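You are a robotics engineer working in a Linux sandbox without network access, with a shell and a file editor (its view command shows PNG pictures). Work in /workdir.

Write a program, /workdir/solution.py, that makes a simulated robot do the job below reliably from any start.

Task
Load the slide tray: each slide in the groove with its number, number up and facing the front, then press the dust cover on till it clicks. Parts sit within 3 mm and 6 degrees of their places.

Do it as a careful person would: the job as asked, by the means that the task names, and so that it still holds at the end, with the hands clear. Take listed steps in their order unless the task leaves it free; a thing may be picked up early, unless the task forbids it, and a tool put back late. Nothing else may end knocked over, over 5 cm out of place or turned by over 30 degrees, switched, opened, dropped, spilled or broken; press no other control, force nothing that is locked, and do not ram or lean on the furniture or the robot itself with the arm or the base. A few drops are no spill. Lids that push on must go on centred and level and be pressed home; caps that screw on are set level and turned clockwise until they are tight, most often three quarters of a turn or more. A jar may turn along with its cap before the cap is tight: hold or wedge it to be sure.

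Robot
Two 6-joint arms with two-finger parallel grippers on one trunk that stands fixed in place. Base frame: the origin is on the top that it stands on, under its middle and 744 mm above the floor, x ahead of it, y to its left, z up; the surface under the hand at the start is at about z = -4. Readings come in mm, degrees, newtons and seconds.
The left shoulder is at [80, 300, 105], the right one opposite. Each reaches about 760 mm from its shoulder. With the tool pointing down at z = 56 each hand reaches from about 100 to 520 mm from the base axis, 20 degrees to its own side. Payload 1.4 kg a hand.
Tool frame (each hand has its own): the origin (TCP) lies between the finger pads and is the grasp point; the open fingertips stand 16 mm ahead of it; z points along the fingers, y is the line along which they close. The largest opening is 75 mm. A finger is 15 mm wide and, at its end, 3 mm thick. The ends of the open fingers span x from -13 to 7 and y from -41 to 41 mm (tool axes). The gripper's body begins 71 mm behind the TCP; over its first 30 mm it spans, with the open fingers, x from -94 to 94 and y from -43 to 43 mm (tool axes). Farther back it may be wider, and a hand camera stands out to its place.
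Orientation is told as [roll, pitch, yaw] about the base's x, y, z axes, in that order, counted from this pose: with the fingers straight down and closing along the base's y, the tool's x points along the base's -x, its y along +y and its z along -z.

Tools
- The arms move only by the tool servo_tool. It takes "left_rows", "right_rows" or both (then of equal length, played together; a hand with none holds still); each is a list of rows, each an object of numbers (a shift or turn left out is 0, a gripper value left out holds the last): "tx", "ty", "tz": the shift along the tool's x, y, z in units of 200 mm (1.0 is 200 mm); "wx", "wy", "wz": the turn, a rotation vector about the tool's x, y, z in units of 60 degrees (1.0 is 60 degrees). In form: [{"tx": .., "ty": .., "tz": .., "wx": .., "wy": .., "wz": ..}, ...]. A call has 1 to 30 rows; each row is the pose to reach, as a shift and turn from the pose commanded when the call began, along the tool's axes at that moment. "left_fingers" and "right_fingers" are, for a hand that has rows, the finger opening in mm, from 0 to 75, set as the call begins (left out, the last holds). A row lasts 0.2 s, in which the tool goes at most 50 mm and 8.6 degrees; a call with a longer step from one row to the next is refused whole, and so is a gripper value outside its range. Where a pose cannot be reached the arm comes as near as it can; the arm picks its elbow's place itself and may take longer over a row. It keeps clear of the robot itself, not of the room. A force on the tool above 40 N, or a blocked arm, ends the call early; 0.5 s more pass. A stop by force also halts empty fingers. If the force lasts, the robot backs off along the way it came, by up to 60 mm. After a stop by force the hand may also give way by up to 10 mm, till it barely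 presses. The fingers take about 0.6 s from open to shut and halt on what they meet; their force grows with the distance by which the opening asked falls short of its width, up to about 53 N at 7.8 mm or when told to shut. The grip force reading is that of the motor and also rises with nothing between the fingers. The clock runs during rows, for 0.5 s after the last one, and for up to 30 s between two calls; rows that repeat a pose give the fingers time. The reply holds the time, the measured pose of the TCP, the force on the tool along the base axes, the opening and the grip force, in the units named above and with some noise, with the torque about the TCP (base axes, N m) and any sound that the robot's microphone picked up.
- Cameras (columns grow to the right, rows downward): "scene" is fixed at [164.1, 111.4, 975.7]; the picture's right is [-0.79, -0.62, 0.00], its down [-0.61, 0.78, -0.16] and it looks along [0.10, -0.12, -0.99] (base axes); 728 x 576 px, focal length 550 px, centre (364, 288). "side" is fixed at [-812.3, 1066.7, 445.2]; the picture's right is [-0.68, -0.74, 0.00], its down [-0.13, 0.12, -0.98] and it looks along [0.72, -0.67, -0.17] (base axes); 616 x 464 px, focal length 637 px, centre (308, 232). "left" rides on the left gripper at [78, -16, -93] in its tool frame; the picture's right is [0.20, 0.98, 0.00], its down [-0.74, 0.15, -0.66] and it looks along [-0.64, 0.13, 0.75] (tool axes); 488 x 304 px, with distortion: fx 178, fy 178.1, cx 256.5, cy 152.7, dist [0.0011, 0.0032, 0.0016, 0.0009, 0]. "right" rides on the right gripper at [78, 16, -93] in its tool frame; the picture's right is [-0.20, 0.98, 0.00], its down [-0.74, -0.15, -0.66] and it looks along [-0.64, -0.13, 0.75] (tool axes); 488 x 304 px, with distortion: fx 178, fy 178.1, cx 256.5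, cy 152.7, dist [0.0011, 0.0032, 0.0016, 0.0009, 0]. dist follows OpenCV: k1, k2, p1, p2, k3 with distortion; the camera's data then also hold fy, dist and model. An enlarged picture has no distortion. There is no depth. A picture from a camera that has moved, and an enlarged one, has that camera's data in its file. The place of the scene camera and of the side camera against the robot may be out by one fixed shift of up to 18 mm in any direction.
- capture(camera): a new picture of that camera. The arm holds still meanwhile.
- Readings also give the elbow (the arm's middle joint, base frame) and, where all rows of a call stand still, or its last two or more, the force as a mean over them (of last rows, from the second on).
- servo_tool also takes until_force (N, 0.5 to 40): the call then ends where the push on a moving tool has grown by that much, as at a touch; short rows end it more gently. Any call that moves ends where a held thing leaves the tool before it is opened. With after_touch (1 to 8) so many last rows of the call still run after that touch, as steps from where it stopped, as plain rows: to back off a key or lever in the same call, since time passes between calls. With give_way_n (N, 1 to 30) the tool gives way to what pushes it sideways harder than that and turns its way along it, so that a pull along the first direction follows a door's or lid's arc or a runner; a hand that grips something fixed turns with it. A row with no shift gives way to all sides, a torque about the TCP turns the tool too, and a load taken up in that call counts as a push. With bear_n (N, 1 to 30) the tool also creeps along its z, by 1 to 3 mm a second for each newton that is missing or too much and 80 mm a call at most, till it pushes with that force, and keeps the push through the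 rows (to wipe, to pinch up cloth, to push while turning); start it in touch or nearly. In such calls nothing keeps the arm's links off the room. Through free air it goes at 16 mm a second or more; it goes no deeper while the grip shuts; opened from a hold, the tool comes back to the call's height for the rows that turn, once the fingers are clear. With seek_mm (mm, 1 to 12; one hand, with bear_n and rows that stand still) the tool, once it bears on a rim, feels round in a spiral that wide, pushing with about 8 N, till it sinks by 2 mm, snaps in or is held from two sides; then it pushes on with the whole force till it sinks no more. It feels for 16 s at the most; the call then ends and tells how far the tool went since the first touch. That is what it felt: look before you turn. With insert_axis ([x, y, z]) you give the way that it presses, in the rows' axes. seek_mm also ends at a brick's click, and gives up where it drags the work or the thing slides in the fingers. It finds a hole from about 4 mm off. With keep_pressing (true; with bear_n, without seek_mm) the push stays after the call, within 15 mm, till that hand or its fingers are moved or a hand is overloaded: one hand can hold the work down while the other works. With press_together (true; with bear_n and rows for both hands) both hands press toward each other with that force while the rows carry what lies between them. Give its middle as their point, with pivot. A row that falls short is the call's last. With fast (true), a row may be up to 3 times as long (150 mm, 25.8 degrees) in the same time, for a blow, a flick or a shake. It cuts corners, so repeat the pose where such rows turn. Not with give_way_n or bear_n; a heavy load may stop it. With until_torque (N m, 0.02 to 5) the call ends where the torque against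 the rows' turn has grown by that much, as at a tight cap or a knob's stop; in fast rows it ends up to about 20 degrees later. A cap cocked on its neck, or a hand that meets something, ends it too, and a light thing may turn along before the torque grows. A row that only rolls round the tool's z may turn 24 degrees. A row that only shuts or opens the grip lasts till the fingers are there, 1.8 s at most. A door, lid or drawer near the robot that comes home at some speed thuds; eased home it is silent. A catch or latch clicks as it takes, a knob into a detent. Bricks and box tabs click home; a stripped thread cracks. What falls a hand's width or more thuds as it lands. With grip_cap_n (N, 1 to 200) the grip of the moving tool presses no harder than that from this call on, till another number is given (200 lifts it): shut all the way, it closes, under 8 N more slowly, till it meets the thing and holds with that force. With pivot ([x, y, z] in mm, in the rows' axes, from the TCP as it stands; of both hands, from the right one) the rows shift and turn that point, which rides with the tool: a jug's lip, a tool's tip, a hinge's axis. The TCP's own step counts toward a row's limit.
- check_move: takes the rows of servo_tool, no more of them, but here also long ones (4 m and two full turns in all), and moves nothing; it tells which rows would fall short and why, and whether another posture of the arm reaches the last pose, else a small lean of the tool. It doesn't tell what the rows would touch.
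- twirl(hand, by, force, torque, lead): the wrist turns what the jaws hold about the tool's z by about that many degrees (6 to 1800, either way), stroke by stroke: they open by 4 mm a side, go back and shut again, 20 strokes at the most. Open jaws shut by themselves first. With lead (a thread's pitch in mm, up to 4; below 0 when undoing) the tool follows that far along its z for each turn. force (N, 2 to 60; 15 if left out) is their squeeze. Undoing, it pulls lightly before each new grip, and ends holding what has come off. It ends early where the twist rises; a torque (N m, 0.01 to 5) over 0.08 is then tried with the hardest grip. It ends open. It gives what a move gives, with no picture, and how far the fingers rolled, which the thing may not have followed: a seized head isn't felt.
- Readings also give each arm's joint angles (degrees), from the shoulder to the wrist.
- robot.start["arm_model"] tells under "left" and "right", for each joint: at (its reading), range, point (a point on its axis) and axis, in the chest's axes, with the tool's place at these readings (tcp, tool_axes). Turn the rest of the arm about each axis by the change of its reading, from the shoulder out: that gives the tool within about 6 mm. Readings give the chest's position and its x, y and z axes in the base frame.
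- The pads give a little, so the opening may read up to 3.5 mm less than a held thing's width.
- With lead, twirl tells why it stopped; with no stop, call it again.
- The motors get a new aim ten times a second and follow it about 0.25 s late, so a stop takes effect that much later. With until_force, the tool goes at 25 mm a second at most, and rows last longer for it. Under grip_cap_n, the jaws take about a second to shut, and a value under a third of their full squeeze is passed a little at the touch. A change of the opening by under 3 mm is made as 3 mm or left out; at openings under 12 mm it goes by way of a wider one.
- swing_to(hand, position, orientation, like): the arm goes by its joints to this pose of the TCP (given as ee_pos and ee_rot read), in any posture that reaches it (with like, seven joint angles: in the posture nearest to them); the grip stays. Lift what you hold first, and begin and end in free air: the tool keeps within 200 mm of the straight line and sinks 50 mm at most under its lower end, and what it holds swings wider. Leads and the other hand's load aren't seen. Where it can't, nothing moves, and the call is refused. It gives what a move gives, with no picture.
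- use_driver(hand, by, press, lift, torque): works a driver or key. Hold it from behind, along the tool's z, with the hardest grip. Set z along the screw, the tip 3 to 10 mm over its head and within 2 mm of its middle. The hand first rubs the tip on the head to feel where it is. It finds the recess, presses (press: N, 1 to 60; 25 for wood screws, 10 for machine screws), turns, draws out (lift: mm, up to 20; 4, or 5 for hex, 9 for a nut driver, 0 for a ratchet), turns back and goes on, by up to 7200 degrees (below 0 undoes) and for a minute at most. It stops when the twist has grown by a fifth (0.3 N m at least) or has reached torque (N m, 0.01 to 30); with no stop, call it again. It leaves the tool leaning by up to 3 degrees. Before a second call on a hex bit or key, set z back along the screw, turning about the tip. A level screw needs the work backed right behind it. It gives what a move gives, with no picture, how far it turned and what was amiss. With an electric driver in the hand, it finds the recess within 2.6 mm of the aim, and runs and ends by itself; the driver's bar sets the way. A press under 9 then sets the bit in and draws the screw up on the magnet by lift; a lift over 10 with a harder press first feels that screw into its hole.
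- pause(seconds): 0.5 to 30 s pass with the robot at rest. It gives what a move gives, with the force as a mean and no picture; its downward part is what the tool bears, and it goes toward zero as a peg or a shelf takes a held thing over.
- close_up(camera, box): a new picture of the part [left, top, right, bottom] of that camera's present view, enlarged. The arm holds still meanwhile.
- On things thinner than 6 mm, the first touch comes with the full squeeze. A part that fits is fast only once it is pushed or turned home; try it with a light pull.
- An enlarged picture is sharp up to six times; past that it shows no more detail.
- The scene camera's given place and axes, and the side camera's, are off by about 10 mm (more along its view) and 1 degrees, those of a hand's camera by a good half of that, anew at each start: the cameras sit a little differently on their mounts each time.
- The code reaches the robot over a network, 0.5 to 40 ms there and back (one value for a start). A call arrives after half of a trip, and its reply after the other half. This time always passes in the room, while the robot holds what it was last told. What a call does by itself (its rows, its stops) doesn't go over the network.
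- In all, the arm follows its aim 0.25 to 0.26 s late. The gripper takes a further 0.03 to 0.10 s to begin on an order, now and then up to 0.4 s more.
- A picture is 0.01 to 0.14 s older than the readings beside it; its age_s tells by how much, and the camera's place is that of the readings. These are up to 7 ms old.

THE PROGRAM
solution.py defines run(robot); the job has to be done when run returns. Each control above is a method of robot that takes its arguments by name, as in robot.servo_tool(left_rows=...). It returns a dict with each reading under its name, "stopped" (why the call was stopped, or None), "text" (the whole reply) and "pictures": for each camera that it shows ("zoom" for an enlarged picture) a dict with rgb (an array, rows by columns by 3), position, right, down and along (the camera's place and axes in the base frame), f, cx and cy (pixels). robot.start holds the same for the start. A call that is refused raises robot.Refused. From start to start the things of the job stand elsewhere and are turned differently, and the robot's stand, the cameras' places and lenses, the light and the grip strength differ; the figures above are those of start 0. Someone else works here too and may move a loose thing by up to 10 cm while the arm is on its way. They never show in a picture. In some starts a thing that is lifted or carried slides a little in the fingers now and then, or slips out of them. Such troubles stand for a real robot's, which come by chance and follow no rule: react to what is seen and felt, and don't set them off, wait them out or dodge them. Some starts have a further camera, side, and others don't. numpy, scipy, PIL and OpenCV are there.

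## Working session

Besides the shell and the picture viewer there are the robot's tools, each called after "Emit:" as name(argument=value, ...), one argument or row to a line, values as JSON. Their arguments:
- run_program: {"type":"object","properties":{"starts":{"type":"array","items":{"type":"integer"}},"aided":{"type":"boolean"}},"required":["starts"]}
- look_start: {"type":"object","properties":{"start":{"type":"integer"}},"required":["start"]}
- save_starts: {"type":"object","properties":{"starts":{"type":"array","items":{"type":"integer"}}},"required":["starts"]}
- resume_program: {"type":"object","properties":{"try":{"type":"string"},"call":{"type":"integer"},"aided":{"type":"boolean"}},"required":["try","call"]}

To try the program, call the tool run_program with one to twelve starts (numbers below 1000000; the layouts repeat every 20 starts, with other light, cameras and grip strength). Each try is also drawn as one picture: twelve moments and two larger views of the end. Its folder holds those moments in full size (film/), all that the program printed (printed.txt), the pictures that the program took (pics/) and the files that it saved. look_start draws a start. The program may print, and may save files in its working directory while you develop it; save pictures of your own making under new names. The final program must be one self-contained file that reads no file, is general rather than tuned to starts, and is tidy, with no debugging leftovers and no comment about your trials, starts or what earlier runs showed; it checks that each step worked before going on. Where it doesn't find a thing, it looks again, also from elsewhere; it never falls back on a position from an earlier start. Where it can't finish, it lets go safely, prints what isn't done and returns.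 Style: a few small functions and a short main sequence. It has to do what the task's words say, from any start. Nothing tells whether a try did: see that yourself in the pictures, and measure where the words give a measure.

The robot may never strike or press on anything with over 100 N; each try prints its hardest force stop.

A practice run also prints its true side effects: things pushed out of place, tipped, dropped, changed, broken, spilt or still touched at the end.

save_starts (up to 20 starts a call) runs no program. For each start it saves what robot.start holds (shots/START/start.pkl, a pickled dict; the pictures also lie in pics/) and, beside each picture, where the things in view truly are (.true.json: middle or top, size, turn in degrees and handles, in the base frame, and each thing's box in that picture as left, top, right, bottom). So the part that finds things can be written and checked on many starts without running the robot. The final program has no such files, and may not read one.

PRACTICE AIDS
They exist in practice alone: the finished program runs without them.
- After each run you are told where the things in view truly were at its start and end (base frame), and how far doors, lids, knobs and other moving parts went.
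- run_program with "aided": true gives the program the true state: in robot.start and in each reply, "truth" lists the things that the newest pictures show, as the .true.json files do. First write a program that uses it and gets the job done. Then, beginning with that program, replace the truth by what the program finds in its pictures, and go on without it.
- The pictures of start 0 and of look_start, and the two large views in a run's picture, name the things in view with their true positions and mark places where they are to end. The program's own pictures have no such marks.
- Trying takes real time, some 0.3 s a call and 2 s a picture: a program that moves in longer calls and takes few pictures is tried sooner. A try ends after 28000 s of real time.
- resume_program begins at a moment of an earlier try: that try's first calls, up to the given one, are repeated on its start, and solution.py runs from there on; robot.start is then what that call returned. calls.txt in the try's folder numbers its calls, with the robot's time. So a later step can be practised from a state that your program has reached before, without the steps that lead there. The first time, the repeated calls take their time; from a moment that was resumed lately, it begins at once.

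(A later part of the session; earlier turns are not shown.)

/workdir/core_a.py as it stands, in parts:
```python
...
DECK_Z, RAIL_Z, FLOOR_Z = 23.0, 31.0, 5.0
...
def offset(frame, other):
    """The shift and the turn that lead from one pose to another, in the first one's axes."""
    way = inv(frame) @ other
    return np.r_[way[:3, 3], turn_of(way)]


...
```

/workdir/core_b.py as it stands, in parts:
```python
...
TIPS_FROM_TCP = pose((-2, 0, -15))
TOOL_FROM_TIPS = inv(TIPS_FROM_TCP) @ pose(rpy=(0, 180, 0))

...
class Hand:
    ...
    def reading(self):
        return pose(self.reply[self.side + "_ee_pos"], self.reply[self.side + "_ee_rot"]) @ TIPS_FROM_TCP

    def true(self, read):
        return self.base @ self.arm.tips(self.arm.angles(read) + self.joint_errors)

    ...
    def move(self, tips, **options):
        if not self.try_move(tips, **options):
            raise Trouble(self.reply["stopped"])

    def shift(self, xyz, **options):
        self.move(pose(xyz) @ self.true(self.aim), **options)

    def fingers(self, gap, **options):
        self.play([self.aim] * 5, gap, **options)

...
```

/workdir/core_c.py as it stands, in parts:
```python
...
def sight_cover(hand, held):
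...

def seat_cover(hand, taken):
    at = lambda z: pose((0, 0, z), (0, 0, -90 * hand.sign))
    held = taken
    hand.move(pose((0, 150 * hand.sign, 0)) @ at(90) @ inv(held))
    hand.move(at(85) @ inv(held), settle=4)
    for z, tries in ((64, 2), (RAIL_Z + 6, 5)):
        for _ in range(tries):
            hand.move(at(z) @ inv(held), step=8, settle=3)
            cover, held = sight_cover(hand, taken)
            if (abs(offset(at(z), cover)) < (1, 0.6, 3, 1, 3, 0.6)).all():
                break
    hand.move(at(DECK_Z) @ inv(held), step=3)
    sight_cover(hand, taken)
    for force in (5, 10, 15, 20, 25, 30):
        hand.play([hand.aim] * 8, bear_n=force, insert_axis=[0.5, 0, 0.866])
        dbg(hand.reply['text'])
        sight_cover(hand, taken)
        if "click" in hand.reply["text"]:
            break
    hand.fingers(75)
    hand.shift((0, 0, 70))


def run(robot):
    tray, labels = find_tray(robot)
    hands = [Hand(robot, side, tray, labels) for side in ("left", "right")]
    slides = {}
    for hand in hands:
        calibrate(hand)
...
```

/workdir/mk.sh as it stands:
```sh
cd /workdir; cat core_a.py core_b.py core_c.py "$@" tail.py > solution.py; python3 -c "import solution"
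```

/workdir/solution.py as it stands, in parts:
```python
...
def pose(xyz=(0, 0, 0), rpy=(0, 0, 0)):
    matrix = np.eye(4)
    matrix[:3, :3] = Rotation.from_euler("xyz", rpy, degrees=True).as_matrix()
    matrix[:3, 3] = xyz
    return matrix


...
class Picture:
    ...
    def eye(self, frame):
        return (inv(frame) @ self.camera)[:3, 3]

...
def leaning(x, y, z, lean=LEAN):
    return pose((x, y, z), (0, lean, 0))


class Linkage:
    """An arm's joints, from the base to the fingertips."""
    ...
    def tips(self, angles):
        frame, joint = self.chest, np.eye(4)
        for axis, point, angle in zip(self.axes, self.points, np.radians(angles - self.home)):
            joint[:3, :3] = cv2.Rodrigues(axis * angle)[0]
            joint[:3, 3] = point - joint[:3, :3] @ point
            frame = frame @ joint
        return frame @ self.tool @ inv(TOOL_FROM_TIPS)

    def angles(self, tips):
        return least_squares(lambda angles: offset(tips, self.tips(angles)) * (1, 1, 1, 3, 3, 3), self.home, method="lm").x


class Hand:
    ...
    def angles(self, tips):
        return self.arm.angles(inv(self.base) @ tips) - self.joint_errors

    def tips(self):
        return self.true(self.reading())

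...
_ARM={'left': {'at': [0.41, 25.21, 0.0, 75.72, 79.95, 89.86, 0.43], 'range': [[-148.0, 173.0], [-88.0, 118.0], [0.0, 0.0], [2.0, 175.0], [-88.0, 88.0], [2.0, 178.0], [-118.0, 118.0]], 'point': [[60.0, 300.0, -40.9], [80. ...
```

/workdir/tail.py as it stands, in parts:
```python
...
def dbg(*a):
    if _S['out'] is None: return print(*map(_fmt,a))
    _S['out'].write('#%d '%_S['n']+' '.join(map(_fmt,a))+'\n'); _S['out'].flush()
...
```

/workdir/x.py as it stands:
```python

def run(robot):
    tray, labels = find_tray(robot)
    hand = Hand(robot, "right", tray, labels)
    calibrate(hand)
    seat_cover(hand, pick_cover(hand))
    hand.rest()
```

```bash
cd /workdir && for s in 0 4 9; do echo == $s; awk '/ cover /{f=1} f' runs/011_start$s/dbg.txt | grep -v -E '^(left_|right_|chest|time|$)' | cut -c1-260; done
```

```text
== 0
#19 cover [98.8 -214.8 -0.6 -0.3 0.1 -0.1] 1.00
#20     mv r 36.60 [428.4, -199.8, 99.7] [-0.4, -30.2, 3.3] F [-0.6, -0.8, 0.5] g 75.10 0.10
#21 cover [97.6 -213.1 -0.6 -0.6 0.5 0.1] 0.90 [-0.3 -2.8 34.3 0.2 0.1 -0.3]
#22     mv r 40.30 [428.0, -197.5, 65.0] [-0.5, -30.3, 3.5] F [0.8, 0.1, 0.4] g 75.10 0.10
#23 cover [97.5 -212.5 -0.5 -0.5 0.4 -0.1] 0.97 [0.1 -1.1 -0.6 0.0 0.1 0.0]
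#24     mv r 42.20 [429.2, -197.3, 65.0] [-0.4, -30.6, 3.4] F [0.4, 0.4, -0.7] g 49.30 52.70
#25     mv r 44.30 [427.2, -199.6, 155.3] [-0.7, -29.5, 3.5] F [2.6, 1.3, -1.3] g 49.30 53.90
#26 lifted 0.85 [-1.4 -0.3 0.3 -0.1 0.1 -0.1] [1.6 0.2 45.1 0.2 -29.9 0.1]
#27     mv r 47.80 [333.2, -144.6, 153.1] [-1.2, -29.9, 93.5] F [-1.2, 0.0, -1.9] g 49.30 53.50
#28     mv r 52.00 [325.8, 7.2, 148.5] [-1.0, -30.3, 93.9] F [0.6, -0.1, -0.9] g 49.30 52.40
#29     mv r 55.70 [326.5, 9.1, 130.2] [-1.3, -30.7, 94.0] F [1.6, 0.4, -0.8] g 49.30 52.00
#30 bearings [-0.8 1.7 2.4 -0.3 0.0 -0.0] 4
#30 held [0.4 0.4 61.1 -0.1 -0.0 89.9] 0.89 grip [1.2 -0.2 47.5 0.0 -29.8 0.0]
#30 TRUTH 0 [0.0 -0.0 88.0] 180.00 0
#31     mv r 59.70 [326.1, 8.4, 105.9] [-1.3, -30.7, 94.0] F [0.2, 0.2, -1.0] g 49.30 52.40
#32 bearings [-0.2 0.9 1.2 -0.5 0.0 -0.2] 7
#32 held [-0.7 -1.3 37.3 -0.3 -0.2 89.5] 0.88 grip [1.1 -0.2 47.6 -0.0 -29.8 0.1]
#32 TRUTH 0 [-1.0 0.0 64.0] 180.00 0
#33     mv r 63.20 [327.7, 9.9, 106.3] [-0.9, -31.2, 94.2] F [-0.7, -0.5, -1.5] g 49.30 51.60
#34 bearings [-0.5 0.0 0.5 0.2 -0.0 0.0] 7
#34 held [0.8 0.3 38.2 0.4 -0.2 90.0] 0.90 grip [0.9 -0.1 47.7 -0.0 -29.9 0.1]
#34 TRUTH 0 [1.0 1.0 64.0] 181.00 1
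#35     mv r 66.80 [327.3, 10.4, 105.3] [-1.1, -31.0, 94.3] F [-1.0, -0.7, -1.7] g 49.30 52.40
#36 bearings [0.0 -0.3 -0.2 -0.1 -0.0 -0.0] 7
#36 held [0.7 0.5 37.0 0.1 -0.2 89.9] 0.89 grip [1.1 -0.2 47.6 -0.0 -29.8 0.1]
#36 TRUTH 0 [1.0 1.0 63.0] 181.00 1
#37     mv r 70.30 [327.2, 10.3, 105.8] [-1.2, -31.0, 94.3] F [0.2, -0.6, -0.9] g 49.30 51.90
#38 bearings [0.1 0.1 0.4 0.3 0.0 0.0] 7
#38 held [0.4 0.3 37.8 0.2 -0.1 90.0] 0.87 grip [1.0 -0.2 47.6 -0.0 -29.8 0.1]
#38 TRUTH 0 [1.0 1.0 64.0] 181.00 1
#39     mv r 72.30 [328.7, 11.7, 100.8] [-1.8, -31.3, 94.6] F [1.1, 0.3, 2.4] g 49.30 52.30
#40 bearings [0.1 -0.3 -0.0 -0.4 0.0 -0.0] 7
#40 held [3.1 2.2 33.0 -0.1 -1.1 89.8] 0.90 grip [1.1 -0.1 47.6 0.0 -29.8 0.1]
#40 TRUTH 0 [3.1 2.9 59.0] 181.00 1
#41     mv r 74.70 [328.5, 11.8, 100.7] [-1.7, -31.5, 94.6] F [1.2, 0.8, 4.9] g 49.30 51.50
#41 time: 74.7
right joints allow a turn about the tool's z of: [170.0, -70.0]
#42 bearings [-0.2 -0.3 0.4 0.3 -0.0 -0.1] 7
#42 held [3.0 1.8 33.2 0.2 -0.9 89.8] 0.90 grip [1.1 -0.1 47.6 -0.0 -29.8 0.1]
#42 TRUTH 0 [3.1 2.9 59.0] 180.00 1
#43     mv r 77.00 [328.3, 12.7, 99.9] [-1.8, -31.9, 94.6] F [2.2, -0.4, 8.9] g 49.30 52.20
#43 time: 77.0
right joints allow a turn about the tool's z of: [170.0, -70.0]
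#44 bearings [0.1 -0.1 0.4 0.1 0.0 -0.0] 7
#44 held [3.0 2.2 32.9 0.3 -1.0 89.8] 0.92 grip [1.8 -0.2 47.4 0.0 -30.1 0.1]
#44 TRUTH 0 [3.1 1.9 59.0] 180.00 0
#45     mv r 79.30 [327.9, 13.0, 99.2] [-2.0, -33.0, 94.7] F [0.9, -2.0, 12.1] g 49.30 51.50
#45 time: 79.3
right joints allow a turn about the tool's z of: [170.0, -70.0]
#46 bearings [0.3 -0.4 0.7 -0.0 0.0 -0.0] 7
#46 held [2.8 2.7 33.0 1.2 -1.9 89.9] 0.83 grip [2.5 -0.3 47.1 -0.2 -30.1 0.1]
#46 TRUTH 0 [3.1 1.9 59.0] 180.00 0
#47     mv r 81.70 [328.7, 15.0, 97.9] [-2.5, -34.6, 94.7] F [0.3, -4.4, 16.0] g 49.30 51.90
#47 time: 81.7
right joints allow a turn about the tool's z of: [170.0, -70.0]
#48 bearings [0.1 0.0 0.3 -0.1 0.0 0.0] 6
#48 held [4.4 6.8 32.3 1.8 -3.5 89.3] 0.74 grip [2.2 -0.0 47.3 0.1 -30.3 0.2]
#48 TRUTH 0 [4.2 4.9 59.0] 180.00 0
#49     mv r 84.00 [331.9, 26.2, 96.1] [-3.7, -38.0, 95.3] F [-0.7, -4.5, 18.3] g 49.30 52.90
#49 time: 84.0
right joints allow a turn about the tool's z of: [170.0, -70.0]
#50 bearings [0.0 0.0 0.0 0.0 0.0 -0.0] 0
#50 held [9.6 15.6 33.4 4.1 -7.2 89.2] 0.62 grip [7.7 0.5 44.0 0.2 -29.9 0.1]
#50 TRUTH 0 [7.5 14.7 58.0] 180.00 3
#51     mv r 86.30 [337.4, 53.1, 83.5] [-4.5, -44.3, 96.2] F [-2.5, -2.1, 20.7] g 50.30 52.70
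#51 time: 86.3
right joints allow a turn about the tool's z of: [170.0, -70.0]
#52 bearings [0.0 0.0 0.0 0.0 -0.0 -0.0] 0
#52 held [16.2 49.2 19.7 8.7 -12.2 89.2] 0.44 grip [7.1 -0.6 45.4 0.1 -30.0 0.1]
#52 TRUTH 0 [13.2 35.6 48.0] 180.00 20
#53     mv r 88.20 [347.9, 66.3, 81.1] [-11.4, -45.7, 102.5] F [-2.0, 1.8, 12.8] g 74.80 0.00
#54     mv r 89.40 [333.8, 28.5, 94.2] [-3.2, -35.7, 95.9] F [-0.3, 0.7, 2.9] g 75.10 0.00
#55     mv r 92.90 [285.3, -328.2, 85.0] [-0.8, -32.2, 1.7] F [0.6, 0.2, 1.0] g 75.10 0.10
== 4
#19 cover [98.9 -215.2 0.9 -0.3 -0.1 -0.3] 0.99
#20     mv r 35.80 [437.0, -255.0, 97.1] [-0.6, -28.5, -1.5] F [0.7, -0.4, 0.0] g 75.00 0.10
#21 cover [98.2 -213.1 1.1 -0.6 0.3 0.2] 0.94 [-0.6 -1.8 33.7 0.5 0.1 -0.4]
#22     mv r 39.50 [437.0, -253.3, 63.3] [-1.2, -28.6, -0.7] F [-0.4, 0.4, 0.0] g 75.00 0.10
#23 cover [98.6 -213.2 1.6 -0.5 0.0 -0.0] 0.96 [-0.6 -0.4 -0.6 -0.2 0.3 0.3]
#24     mv r 41.30 [436.6, -253.1, 63.2] [-1.2, -28.4, -0.7] F [-1.0, 0.1, 0.2] g 49.20 57.00
#25     mv r 43.40 [435.1, -254.3, 151.6] [-1.3, -27.7, -0.7] F [-1.1, 0.3, -2.2] g 49.20 56.70
#26 lifted 0.87 [0.1 -0.1 -0.2 -0.0 -0.3 -0.0] [-0.3 0.2 45.6 -0.1 -29.5 0.4]
#27     mv r 46.90 [347.5, -195.2, 151.2] [0.6, -28.9, 87.8] F [-0.7, 0.7, -0.7] g 49.20 56.60
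#28     mv r 51.00 [354.7, -45.1, 145.5] [0.9, -28.9, 88.1] F [-0.9, -0.9, -0.8] g 49.20 56.40
#29     mv r 54.70 [356.3, -44.0, 128.4] [0.1, -29.3, 88.9] F [-0.2, 0.5, -1.6] g 49.20 56.90
#30 bearings [-0.2 1.0 -0.1 -0.6 -0.0 -0.3] 6
#30 held [0.6 -0.1 63.8 -0.5 -0.4 89.6] 0.90 grip [-0.8 0.1 45.6 0.0 -29.4 0.3]
#30 TRUTH 0 [2.0 -0.9 91.0] 180.00 0
#31     mv r 58.20 [356.5, -43.9, 128.8] [0.7, -29.1, 89.1] F [1.6, -0.4, -1.5] g 49.20 57.30
#32 bearings [0.3 -0.2 0.4 0.4 0.0 0.0] 6
#32 held [0.2 -0.3 64.7 0.0 0.4 90.2] 0.88 grip [-0.8 0.1 45.6 0.1 -29.4 0.3]
#32 TRUTH 0 [1.1 -0.9 92.0] 181.00 1
#33     mv r 62.30 [355.6, -43.0, 100.4] [0.6, -29.6, 88.9] F [0.5, 0.4, -0.8] g 49.20 56.80
#34 bearings [-0.8 -0.4 0.0 0.2 -0.0 -0.1] 10
#34 held [-0.3 0.3 36.3 0.4 0.1 90.1] 0.83 grip [-1.0 0.1 45.7 0.1 -29.4 0.3]
#34 TRUTH 0 [1.0 0.1 63.0] 180.00 1
#35     mv r 64.20 [355.9, -43.7, 90.6] [0.4, -29.7, 88.9] F [2.2, 1.8, -0.7] g 49.20 56.40
#36 bearings [0.1 0.3 0.1 -0.0 0.0 -0.0] 11
#36 held [-0.2 -0.0 26.2 0.4 -0.1 89.9] 0.87 grip [-1.0 0.1 45.7 0.1 -29.4 0.4]
#36 TRUTH 0 [0.0 0.0 53.0] 180.00 1
#37     mv r 66.50 [355.6, -42.9, 88.5] [0.3, -29.8, 88.9] F [1.3, 0.1, 5.5] g 49.20 57.00
#37 time: 66.5
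right joints allow a turn about the tool's z of: [170.0, -70.0]
#38 bearings [-0.1 0.0 0.6 -0.1 0.0 -0.1] 11
#38 held [0.1 0.2 24.4 0.3 -0.2 89.8] 0.87 grip [-1.0 0.1 45.7 0.1 -29.5 0.4]
#38 TRUTH 0 [0.0 0.0 52.0] 180.00 1
#39     mv r 68.80 [354.8, -42.8, 87.8] [-0.3, -30.2, 89.1] F [0.9, 0.0, 8.4] g 49.20 57.10
#39 time: 68.8
right joints allow a turn about the tool's z of: [170.0, -70.0]
#40 bearings [-0.3 -0.4 0.6 0.0 0.0 -0.0] 11
#40 held [0.1 0.2 24.2 0.4 -1.0 89.7] 0.85 grip [-1.0 0.1 45.7 0.1 -29.4 0.4]
#40 TRUTH 0 [0.0 0.0 52.0] 180.00 1
#41     mv r 71.10 [354.7, -42.0, 87.1] [-0.6, -31.1, 89.1] F [-0.2, -2.4, 12.2] g 49.20 57.10
#41 time: 71.1
right joints allow a turn about the tool's z of: [170.0, -70.0]
#42 bearings [-0.5 -0.3 0.5 0.0 -0.0 0.0] 11
#42 held [0.1 0.8 24.1 0.7 -1.7 89.6] 0.81 grip [-0.4 0.1 45.5 0.1 -29.6 0.3]
#42 TRUTH 0 [0.0 0.0 51.0] 180.00 1
#43     mv r 73.40 [354.5, -41.6, 85.1] [-0.7, -32.3, 89.0] F [-0.7, -6.4, 14.9] g 49.20 57.10
#43 NOTE None {'heard': 'snap'}
#43 time: 73.4
right joints allow a turn about the tool's z of: [170.0, -70.0]
heard: snap
#44 bearings [0.3 -0.1 0.0 0.1 0.0 -0.0] 11
#44 held [-0.1 0.5 23.3 1.7 -2.4 89.4] 0.81 grip [1.3 0.1 44.9 -0.1 -29.8 0.4]
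#44 TRUTH 0 [0.0 0.0 51.0] 180.00 0
#45     mv r 75.70 [354.7, -41.4, 84.3] [-1.0, -33.3, 89.0] F [-1.7, -7.3, 22.8] g 49.20 56.80
#45 time: 75.7
right joints allow a turn about the tool's z of: [170.0, -70.0]
#46 bearings [0.4 0.4 0.6 0.2 0.0 0.0] 11
#46 held [0.0 0.8 23.4 2.4 -3.0 89.5] 0.81 grip [2.0 0.1 44.7 -0.3 -29.9 0.3]
#46 TRUTH 0 [0.0 0.0 51.0] 180.00 0
#47     mv r 78.00 [354.2, -41.6, 79.9] [-0.9, -34.0, 88.8] F [-2.4, -9.7, 26.5] g 49.20 56.80
#47 time: 78.0
right joints allow a turn about the tool's z of: [170.0, -70.0]
#48 bearings [2.3 -0.5 2.8 -0.4 0.1 0.2] 11
#48 held [0.3 0.9 23.3 2.7 -3.9 89.3] 0.81 grip [3.0 0.1 44.2 -0.3 -29.7 0.4]
#48 TRUTH 0 [0.0 0.0 51.0] 180.00 0
#49     mv r 79.80 [365.1, -42.0, 80.6] [-3.4, -34.5, 89.3] F [-1.3, -10.3, 25.1] g 75.00 0.10
#50     mv r 81.20 [358.1, -43.6, 97.1] [-0.4, -30.9, 88.8] F [-2.6, -1.7, -1.8] g 75.00 0.10
#51     mv r 84.50 [273.9, -329.1, 97.5] [-0.1, -30.4, 0.9] F [1.0, -0.1, 0.3] g 75.00 0.00
== 9
#19 cover [101.3 -214.8 -0.5 -0.5 0.1 -0.1] 0.99
#20     mv r 36.20 [427.5, -234.4, 98.5] [3.1, -31.5, -9.3] F [-0.2, 0.7, -0.5] g 74.90 0.00
#21 cover [100.4 -211.6 0.6 -0.7 0.2 0.0] 0.97 [0.7 -3.3 34.4 0.4 0.0 -0.3]
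#22     mv r 39.80 [426.2, -231.1, 63.5] [2.7, -31.5, -9.0] F [0.3, 0.8, -0.9] g 74.90 0.10
#23 cover [100.6 -211.7 0.7 -0.5 0.1 -0.2] 0.97 [-0.6 -0.3 -0.7 -0.2 0.2 -0.0]
#24     mv r 41.70 [426.6, -231.4, 63.6] [2.6, -31.6, -9.1] F [-0.3, -0.1, -0.1] g 49.20 56.10
#25     mv r 43.80 [424.8, -232.1, 153.5] [2.2, -30.7, -8.8] F [-0.7, 0.4, -1.6] g 49.20 56.40
#26 lifted 0.87 [-0.1 -0.4 -0.2 -0.1 0.0 -0.0] [-0.5 0.5 45.5 -0.1 -29.8 0.1]
#27     mv r 47.30 [332.0, -171.8, 149.9] [-0.3, -31.2, 82.0] F [-0.7, 0.8, -2.1] g 49.20 56.50
#28     mv r 51.40 [344.0, -17.6, 146.3] [0.6, -31.8, 82.0] F [-0.6, 0.1, -1.1] g 49.20 56.20
#29     mv r 55.20 [346.6, -16.7, 127.6] [0.6, -31.7, 82.3] F [0.5, 1.0, -1.3] g 49.20 55.80
#30 bearings [-1.2 0.0 1.5 -0.2 -0.0 -0.3] 10
#30 held [0.4 -2.8 63.5 -0.4 0.8 89.8] 0.89 grip [-0.7 0.2 45.6 -0.2 -30.0 0.0]
#30 TRUTH 0 [1.3 -2.9 90.0] 180.00 1
#31     mv r 58.70 [346.4, -15.4, 129.6] [0.5, -33.0, 82.6] F [0.6, -0.1, -1.6] g 49.20 56.10
#32 bearings [0.6 0.9 -0.6 -0.0 0.0 0.1] 8
#32 held [-0.4 0.9 65.5 0.4 -0.4 90.1] 0.87 grip [-0.6 0.2 45.5 -0.2 -29.9 -0.0]
#32 TRUTH 0 [0.0 -0.0 92.0] 180.00 1
#33     mv r 62.80 [347.1, -14.8, 100.5] [0.8, -32.7, 82.5] F [0.5, 0.7, -0.3] g 49.20 56.20
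#34 bearings [-0.6 -1.0 0.4 0.2 -0.0 -0.1] 11
#34 held [0.9 0.3 36.0 0.5 0.1 90.0] 0.87 grip [-0.8 0.3 45.7 -0.1 -30.0 0.0]
#34 TRUTH 0 [1.0 0.1 63.0] 180.00 1
#35     mv r 66.30 [345.7, -14.6, 100.9] [0.2, -32.2, 82.7] F [0.6, -0.1, -1.2] g 49.20 55.60
#36 bearings [-0.6 -0.6 0.4 -0.1 -0.0 -0.1] 11
#36 held [0.7 -0.8 36.4 -0.2 0.2 89.8] 0.89 grip [-0.8 0.3 45.7 -0.1 -29.9 0.0]
#36 TRUTH 0 [1.1 -0.9 63.0] 180.00 0
#37     mv r 69.80 [345.6, -14.6, 101.0] [0.1, -32.4, 82.6] F [0.7, -1.3, -1.0] g 49.20 56.00
#38 bearings [0.5 0.5 -0.3 0.1 0.0 0.0] 11
#38 held [0.3 -0.2 36.5 -0.1 -0.1 89.8] 0.87 grip [-0.8 0.3 45.7 -0.1 -29.9 0.0]
#38 TRUTH 0 [0.1 -1.0 63.0] 180.00 0
#39     mv r 71.70 [346.3, -13.9, 96.1] [0.1, -33.1, 82.7] F [0.9, -0.3, 3.3] g 49.20 55.80
#40 bearings [-0.6 -0.8 0.5 -0.1 -0.0 -0.1] 11
#40 held [1.7 0.8 32.2 0.4 -0.7 89.7] 0.83 grip [-0.8 0.3 45.6 -0.1 -30.0 0.1]
#40 TRUTH 0 [2.0 0.2 59.0] 180.00 1
#41     mv r 74.00 [346.0, -13.8, 96.3] [0.0, -33.3, 82.8] F [1.7, -0.5, 3.7] g 49.20 56.00
#41 time: 74.0
right joints allow a turn about the tool's z of: [160.0, -80.0]
#42 bearings [0.2 -0.3 -0.0 0.1 0.0 -0.0] 11
#42 held [1.7 0.9 32.5 0.5 -0.8 89.7] 0.84 grip [-0.8 0.3 45.6 -0.1 -29.9 0.1]
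#42 TRUTH 0 [2.0 0.2 59.0] 180.00 1
#43     mv r 76.30 [346.4, -12.7, 94.4] [0.0, -34.4, 82.6] F [0.5, -2.3, 6.0] g 49.20 56.20
#43 time: 76.3
right joints allow a turn about the tool's z of: [160.0, -80.0]
#44 bearings [0.2 -0.0 1.0 -0.1 0.0 -0.0] 11
#44 held [2.0 1.7 31.4 1.4 -1.5 89.6] 0.81 grip [0.5 0.2 45.1 -0.3 -30.1 0.1]
#44 TRUTH 0 [2.9 1.3 58.0] 180.00 0
#45     mv r 78.60 [346.8, -12.1, 92.0] [0.2, -35.5, 82.1] F [2.0, -4.6, 14.4] g 49.20 55.10
#45 time: 78.6
right joints allow a turn about the tool's z of: [160.0, -80.0]
#46 bearings [0.1 -0.4 0.6 0.0 0.0 -0.1] 11
#46 held [2.1 2.1 30.3 2.4 -2.1 89.1] 0.74 grip [1.4 0.0 44.7 -0.4 -30.0 0.1]
#46 TRUTH 0 [3.0 0.3 57.0] 180.00 1
#47     mv r 80.90 [347.1, -12.6, 89.6] [0.8, -36.2, 81.5] F [2.1, -7.2, 18.2] g 49.40 56.00
#47 time: 80.9
right joints allow a turn about the tool's z of: [160.0, -80.0]
#48 bearings [-0.1 0.0 0.4 0.0 0.0 -0.0] 11
#48 held [3.0 0.4 29.6 3.3 -2.6 88.7] 0.65 grip [3.4 0.5 43.5 -0.2 -29.9 0.1]
#48 TRUTH 0 [3.0 0.3 55.0] 179.00 2
#49     mv r 83.20 [346.9, -12.3, 88.9] [0.6, -37.0, 81.6] F [1.5, -8.6, 21.5] g 49.40 56.40
#49 time: 83.2
right joints allow a turn about the tool's z of: [160.0, -80.0]
#50 bearings [0.7 -0.3 0.9 0.0 0.0 0.0] 11
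#50 held [3.1 0.5 29.7 3.8 -3.3 88.7] 0.62 grip [4.1 0.6 43.2 -0.3 -29.9 0.1]
#50 TRUTH 0 [3.0 0.3 55.0] 179.00 2
#51     mv r 85.50 [346.9, -12.4, 87.3] [0.7, -37.6, 81.6] F [1.2, -11.5, 26.3] g 49.40 56.00
#51 time: 85.5
right joints allow a turn about the tool's z of: [160.0, -80.0]
#52 bearings [0.6 -0.1 1.2 -0.1 0.0 0.1] 11
#52 held [3.1 1.0 29.2 4.2 -3.8 88.8] 0.66 grip [4.2 0.4 43.3 -0.3 -29.9 0.0]
#52 TRUTH 0 [3.0 0.3 56.0] 179.00 2
#53     mv r 87.10 [345.2, -14.1, 90.2] [1.4, -37.7, 81.2] F [-0.2, -1.1, 0.4] g 74.40 0.00
#53 NOTE None {'right hand out of reach, approached as far as the arm can': "row 1 (row 1: the arm can't take that pose from this posture; short by 0.0 mm and 4.0 degrees)"}
#54     mv r 88.50 [347.6, -13.6, 101.2] [1.7, -37.8, 81.1] F [-0.8, -0.3, -1.8] g 74.40 0.20
#54 NOTE None {'heard': 'snap'}
#55     mv r 91.80 [284.3, -327.2, 87.4] [7.6, -33.0, -6.4] F [1.0, 0.9, 0.4] g 74.40 0.00
```

```bash
cd /workdir && cat > k11.py <<'E'
from solution import *
from solution import _ARM
np.set_printoptions(suppress=True,precision=1,linewidth=200)
A=Linkage(_ARM['right'],[0,0,105])
for lean in (-12,-15,-18):
  print('lean',lean)
  for name,T in (('pick',pose((100,-210,0))@leaning(0,0,46,lean)),('lift',pose((100,-210,0))@leaning(0,0,125,lean)),('via',pose((30,-150,0),(0,0,90))@leaning(0,0,125,lean)),('over',pose((0,0,0),(0,0,90))@leaning(0,0,120,lean)),('down',pose((0,0,0),(0,0,90))@leaning(0,0,69,lean)),('press',pose((0,0,0),(0,0,90))@leaning(0,0,10,lean))):
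    Q=np.array([A.angles(pose((x,y,z),(0,0,w))@T) for x in (305,390) for y in (-100,60) for w in (-7,7) for z in (-8,14)])
    print(name,Q.min(0),Q.max(0))
print(A.limits.T)
# wrist torques for a vertical 1 N
for lean in (0,-12,-15,-20,-30):
    q=A.angles(pose((350,-20,0),(0,0,90))@leaning(0,0,69,lean))
    print(lean,[round((A.tips(q+np.eye(6)[i]*.01)-A.tips(q))[2,3]/np.radians(.01)) for i in range(6)])
E
python3 k11.py
```

```text
lean -12
pick [-3.8  9.4 39.4 48.8 88.7 -6.3] [ 23.6  52.3 108.7  76.6  96.   29.5]
lift [-3.8  8.5 13.7 66.6 88.7 -6.3] [23.6 58.7 92.9 98.6 96.  29.5]
via [  9.1  -3.1  36.7  70.4  78.  -87.6] [ 39.8  43.2 104.7  95.3  81.8 -42.5]
over [ 32.1   8.3  13.7  68.7  79.2 -64.3] [ 56.4  59.4  94.2  96.6  84.6 -26.3]
down [ 32.1   8.5  13.7  57.2  79.2 -64.3] [ 56.4  62.6 104.8  95.   84.6 -26.3]
press [ 32.1  11.1  45.7  43.9  79.2 -64.3] [ 56.4  53.2 114.3  73.1  84.6 -26.3]
lean -15
pick [-3.7  6.6 49.6 45.1 88.3 -6.3] [ 24.   46.7 112.2  69.   97.6  30. ]
lift [-3.7  5.6 13.7 63.  88.3 -6.3] [24.  58.5 96.4 93.4 97.6 30. ]
via [  7.5  -3.9  40.9  67.9  75.  -89.1] [ 38.7  40.8 105.5  92.5  79.6 -43.3]
over [ 30.9   6.1  13.7  66.3  76.3 -65.4] [ 55.6  59.2  96.7  96.1  83.2 -26.6]
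down [ 30.9   6.4  27.3  54.8  76.3 -65.4] [ 55.6  55.7 107.3  87.1  83.2 -26.6]
press [ 30.9   9.1  51.8  41.4  76.3 -65.4] [ 55.6  50.  116.8  68.4  83.2 -26.6]
lean -18
pick [-3.6  3.8 57.7 41.4 87.9 -6.4] [ 24.7  42.2 115.6  62.5  99.3  30.4]
lift [-3.6  2.6 13.7 59.5 87.9 -6.4] [24.7 55.8 99.9 92.6 99.3 30.4]
via [  5.9  -4.5  44.5  65.4  72.  -90.6] [ 37.4  38.8 106.2  90.   77.3 -44.1]
over [ 29.5   4.1  13.7  63.9  73.4 -66.4] [ 55.   59.1  99.1  95.7  81.7 -26.8]
down [ 29.5   4.4  38.1  52.4  73.4 -66.4] [ 55.   50.1 109.7  80.2  81.7 -26.8]
press [ 29.5   7.2  57.1  38.8  73.4 -66.4] [ 55.   47.4 119.3  64.2  81.7 -26.8]
[[-148.  -88.    2.  -88.    2. -118.]
 [ 173.  118.  175.   88.  178.  118.]]
0 [0, -382, -218, 34, 31, 0]
-12 [0, -383, -258, -6, 5, 0]
-15 [0, -383, -267, -15, -2, 0]
-20 [0, -383, -281, -30, -14, 0]
-30 [0, -381, -306, -56, -38, 0]
```

```bash
cd /workdir && python3 - <<'E'
s=open('core_b.py').read()
s=s.replace('''TOOL_FROM_TIPS = inv''','''STIFFNESS = np.radians([80, 80, 80, 10, 10, 10]) * 1000  # N mm a degree, from the shoulder out
TOOL_FROM_TIPS = inv''')
s=s.replace('''    def shift(self, xyz, **options):''','''    def pressing(self, tips, force):
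        """The aim at which the soft joints, held back at `tips`, push straight down with `force`."""
        angles = self.angles(tips)
        levers = np.degrees([(self.arm.tips(angles + turn) - self.arm.tips(angles - turn))[2, 3] for turn in np.eye(6) / 2])
        return self.true(self.arm.tips(angles - force * levers / STIFFNESS))

    def shift(self, xyz, **options):''')
open('core_b.py','w').write(s)
s=open('core_c.py').read()
a=s.index("def seat_cover"); b=s.index("def run(")
s=s[:a]+'''def seat_cover(hand, taken):
    at = lambda z: pose((0, 0, z), (0, 0, -90 * hand.sign))
    held = taken
    hand.move(pose((0, 150 * hand.sign, 0)) @ at(90) @ inv(held))
    hand.move(at(85) @ inv(held), settle=4)
    hand.move(at(64) @ inv(held), step=8, settle=3)
    cover, held = sight_cover(hand, taken)
    for _ in range(4):
        for _ in range(4):
            hand.move(at(RAIL_Z + 6) @ inv(held), step=8, settle=3)
            cover, held = sight_cover(hand, taken)
            if (abs(offset(at(RAIL_Z + 6), cover)) < (1, 0.8, 3, 1, 3, 0.5)).all():
                break
        hand.move(hand.pressing(at(RAIL_Z - 1) @ inv(held), 2), step=3, settle=6)
        cover, held = sight_cover(hand, taken)
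        dbg('IN?', cover[2, 3] < 29)
    for force in range(4, 36, 4):
        hand.move(hand.pressing(at(DECK_Z) @ inv(held), force), step=5)
        dbg('force', force, hand.reply['right_torque'], hand.arm.angles(hand.aim) - hand.arm.angles(hand.reading()))
        sight_cover(hand, taken)
        if "heard" in hand.reply:
            break
    hand.move(at(DECK_Z) @ inv(held), step=15)
    hand.fingers(75)
    hand.shift((0, 0, 70))


'''+s[b:]
open('core_c.py','w').write(s)
E
sh mk.sh x.py
```

```text
(no output)
```

Emit:
run_program(
  starts=[0,9,7,11],
  aided=true,
)

```text
start 0: the program ran to its end; ended at 144 s after 82 calls; force stops 0; side effects: none; picture: runs/012_start0/film.png
truly, at the start (base frame, mm): red slide middle [425.0, 223.0, 29.0], turned -88.0 degrees; yellow slide middle [274.0, -124.0, 29.0], turned -88.0 degrees; blue slide middle [350.0, 220.0, 29.0], turned -88.0 degrees; white slide middle [356.0, -280.0, 29.0], turned -88.0 degrees; green slide middle [281.0, -284.0, 29.0], turned -88.0 degrees; orange slide middle [353.0, 140.0, 29.0], turned -88.0 degrees; purple slide middle [349.0, -121.0, 29.0], turned -88.0 degrees; grey slide middle [428.0, 143.0, 29.0], turned -88.0 degrees; pink slide middle [352.0, -201.0, 29.0], turned -88.0 degrees; teal slide middle [347.0, 300.0, 29.0], turned -88.0 degrees; brown slide middle [277.0, -204.0, 29.0], turned -88.0 degrees; dust cover middle [432.0, -197.0, 32.0], turned 2.0 degrees; slide tray middle [324.0, 8.0, 19.0], turned -88.0 degrees; slide tray board middle [324.0, 8.0, 7.0], turned -88.0 degrees; slide tray leaflet middle [590.0, 18.0, 128.0], turned -89.0 degrees; juice pan middle [273.0, 342.0, -230.0], turned -88.0 degrees
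truly, at the end (base frame, mm): red slide middle [425.0, 223.0, 29.0], turned -88.0 degrees; yellow slide middle [274.0, -124.0, 29.0], turned -88.0 degrees; blue slide middle [350.0, 220.0, 29.0], turned -88.0 degrees; white slide middle [356.0, -281.0, 29.0], turned -88.0 degrees; green slide middle [281.0, -284.0, 29.0], turned -88.0 degrees; orange slide middle [353.0, 140.0, 29.0], turned -88.0 degrees; purple slide middle [349.0, -121.0, 29.0], turned -88.0 degrees; grey slide middle [428.0, 143.0, 29.0], turned -88.0 degrees; pink slide middle [352.0, -201.0, 29.0], turned -88.0 degrees; teal slide middle [347.0, 300.0, 29.0], turned -88.0 degrees; brown slide middle [277.0, -204.0, 29.0], turned -88.0 degrees; dust cover middle [323.0, 8.0, 54.0], turned 93.0 degrees; slide tray middle [323.0, 8.0, 19.0], turned -87.0 degrees; slide tray board middle [324.0, 8.0, 7.0], turned -88.0 degrees; slide tray leaflet middle [590.0, 18.0, 128.0], turned -89.0 degrees; juice pan middle [273.0, 342.0, -230.0], turned -88.0 degrees

start 9: the program ran to its end; ended at 132 s after 74 calls; force stops 0; side effects: none; picture: runs/012_start9/film.png
truly, at the start (base frame, mm): red slide middle [478.0, 185.0, 25.0], turned -95.0 degrees; yellow slide middle [283.0, -140.0, 25.0], turned -95.0 degrees; blue slide middle [403.0, 191.0, 25.0], turned -95.0 degrees; white slide middle [344.0, -306.0, 25.0], turned -95.0 degrees; green slide middle [269.0, -299.0, 25.0], turned -95.0 degrees; orange slide middle [396.0, 111.0, 25.0], turned -95.0 degrees; purple slide middle [358.0, -146.0, 25.0], turned -95.0 degrees; grey slide middle [471.0, 105.0, 25.0], turned -95.0 degrees; pink slide middle [351.0, -226.0, 25.0], turned -95.0 degrees; teal slide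 middle [410.0, 271.0, 25.0], turned -95.0 degrees; brown slide middle [276.0, -219.0, 25.0], turned -95.0 degrees; dust cover middle [431.0, -233.0, 28.0], turned -5.0 degrees; slide tray middle [350.0, -15.0, 15.0], turned -95.0 degrees; slide tray board middle [350.0, -15.0, 3.0], turned -95.0 degrees; slide tray leaflet middle [623.0, -71.0, 124.0], turned -94.0 degrees
truly, at the end (base frame, mm): red slide middle [478.0, 184.0, 25.0], turned -95.0 degrees; yellow slide middle [283.0, -140.0, 25.0], turned -95.0 degrees; blue slide middle [403.0, 191.0, 25.0], turned -95.0 degrees; white slide middle [344.0, -306.0, 25.0], turned -95.0 degrees; green slide middle [269.0, -299.0, 25.0], turned -95.0 degrees; orange slide middle [396.0, 111.0, 25.0], turned -95.0 degrees; purple slide middle [358.0, -146.0, 25.0], turned -95.0 degrees; grey slide middle [471.0, 105.0, 25.0], turned -95.0 degrees; pink slide middle [351.0, -226.0, 25.0], turned -95.0 degrees; teal slide middle [410.0, 271.0, 25.0], turned -95.0 degrees; brown slide middle [276.0, -219.0, 25.0], turned -95.0 degrees; dust cover middle [349.0, -16.0, 50.0], turned 85.0 degrees; slide tray middle [349.0, -16.0, 15.0], turned -95.0 degrees; slide tray board middle [350.0, -15.0, 3.0], turned -95.0 degrees; slide tray leaflet middle [623.0, -71.0, 124.0], turned -94.0 degrees

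start 7: the program ran to its end; ended at 130 s after 76 calls; force stops 0; side effects: none; picture: runs/012_start7/film.png
truly, at the start (base frame, mm): red slide middle [477.0, 197.0, 24.0], turned -92.0 degrees; yellow slide middle [297.0, -135.0, 24.0], turned -92.0 degrees; blue slide middle [402.0, 200.0, 24.0], turned -92.0 degrees; white slide middle [366.0, -299.0, 24.0], turned -92.0 degrees; green slide middle [291.0, -295.0, 24.0], turned -92.0 degrees; orange slide middle [398.0, 120.0, 24.0], turned -92.0 degrees; purple slide middle [372.0, -139.0, 24.0], turned -92.0 degrees; grey slide middle [473.0, 117.0, 24.0], turned -92.0 degrees; pink slide middle [369.0, -219.0, 24.0], turned -92.0 degrees; teal slide middle [405.0, 280.0, 24.0], turned -92.0 degrees; brown slide middle [294.0, -215.0, 24.0], turned -92.0 degrees; dust cover middle [449.0, -222.0, 27.0], turned -2.0 degrees; slide tray middle [358.0, -8.0, 15.0], turned -92.0 degrees; slide tray board middle [358.0, -8.0, 2.0], turned -92.0 degrees; slide tray leaflet middle [632.0, -13.0, 124.0], turned -93.0 degrees
truly, at the end (base frame, mm): red slide middle [477.0, 197.0, 24.0], turned -92.0 degrees; yellow slide middle [297.0, -135.0, 24.0], turned -92.0 degrees; blue slide middle [402.0, 200.0, 24.0], turned -92.0 degrees; white slide middle [366.0, -298.0, 24.0], turned -92.0 degrees; green slide middle [291.0, -295.0, 24.0], turned -92.0 degrees; orange slide middle [398.0, 121.0, 24.0], turned -92.0 degrees; purple slide middle [372.0, -139.0, 24.0], turned -92.0 degrees; grey slide middle [473.0, 117.0, 24.0], turned -92.0 degrees; pink slide middle [369.0, -219.0, 24.0], turned -92.0 degrees; teal slide middle [405.0, 280.0, 24.0], turned -92.0 degrees; brown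 slide middle [294.0, -215.0, 24.0], turned -92.0 degrees; dust cover middle [349.0, -17.0, 57.0], turned 86.0 degrees; slide tray middle [358.0, -7.0, 15.0], turned -93.0 degrees; slide tray board middle [358.0, -8.0, 2.0], turned -92.0 degrees; slide tray leaflet middle [632.0, -13.0, 124.0], turned -93.0 degrees

start 11: the program ran to its end; ended at 134 s after 78 calls; force stops 0; side effects: none; picture: runs/012_start11/film.png
truly, at the start (base frame, mm): red slide middle [444.0, 231.0, 28.0], turned -95.0 degrees; yellow slide middle [251.0, -94.0, 28.0], turned -95.0 degrees; blue slide middle [369.0, 238.0, 28.0], turned -95.0 degrees; white slide middle [312.0, -259.0, 28.0], turned -95.0 degrees; green slide middle [238.0, -253.0, 28.0], turned -95.0 degrees; orange slide middle [363.0, 158.0, 28.0], turned -95.0 degrees; purple slide middle [326.0, -100.0, 28.0], turned -95.0 degrees; grey slide middle [437.0, 151.0, 28.0], turned -95.0 degrees; pink slide middle [319.0, -180.0, 28.0], turned -95.0 degrees; teal slide middle [376.0, 317.0, 28.0], turned -95.0 degrees; brown slide middle [244.0, -173.0, 28.0], turned -95.0 degrees; dust cover middle [399.0, -186.0, 31.0], turned -5.0 degrees; slide tray middle [317.0, 31.0, 19.0], turned -95.0 degrees; slide tray board middle [317.0, 31.0, 6.0], turned -95.0 degrees; slide tray leaflet middle [578.0, -42.0, 128.0], turned -95.0 degrees
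truly, at the end (base frame, mm): red slide middle [444.0, 231.0, 28.0], turned -95.0 degrees; yellow slide middle [251.0, -94.0, 28.0], turned -95.0 degrees; blue slide middle [369.0, 237.0, 28.0], turned -95.0 degrees; white slide middle [312.0, -259.0, 28.0], turned -95.0 degrees; green slide middle [238.0, -253.0, 28.0], turned -95.0 degrees; orange slide middle [363.0, 158.0, 28.0], turned -95.0 degrees; purple slide middle [326.0, -100.0, 28.0], turned -95.0 degrees; grey slide middle [437.0, 151.0, 28.0], turned -95.0 degrees; pink slide middle [319.0, -180.0, 28.0], turned -95.0 degrees; teal slide middle [376.0, 317.0, 28.0], turned -95.0 degrees; brown slide middle [244.0, -173.0, 28.0], turned -95.0 degrees; dust cover middle [316.0, 31.0, 53.0], turned 84.0 degrees; slide tray middle [316.0, 31.0, 19.0], turned -95.0 degrees; slide tray board middle [317.0, 31.0, 6.0], turned -95.0 degrees; slide tray leaflet middle [578.0, -42.0, 128.0], turned -95.0 degrees
```

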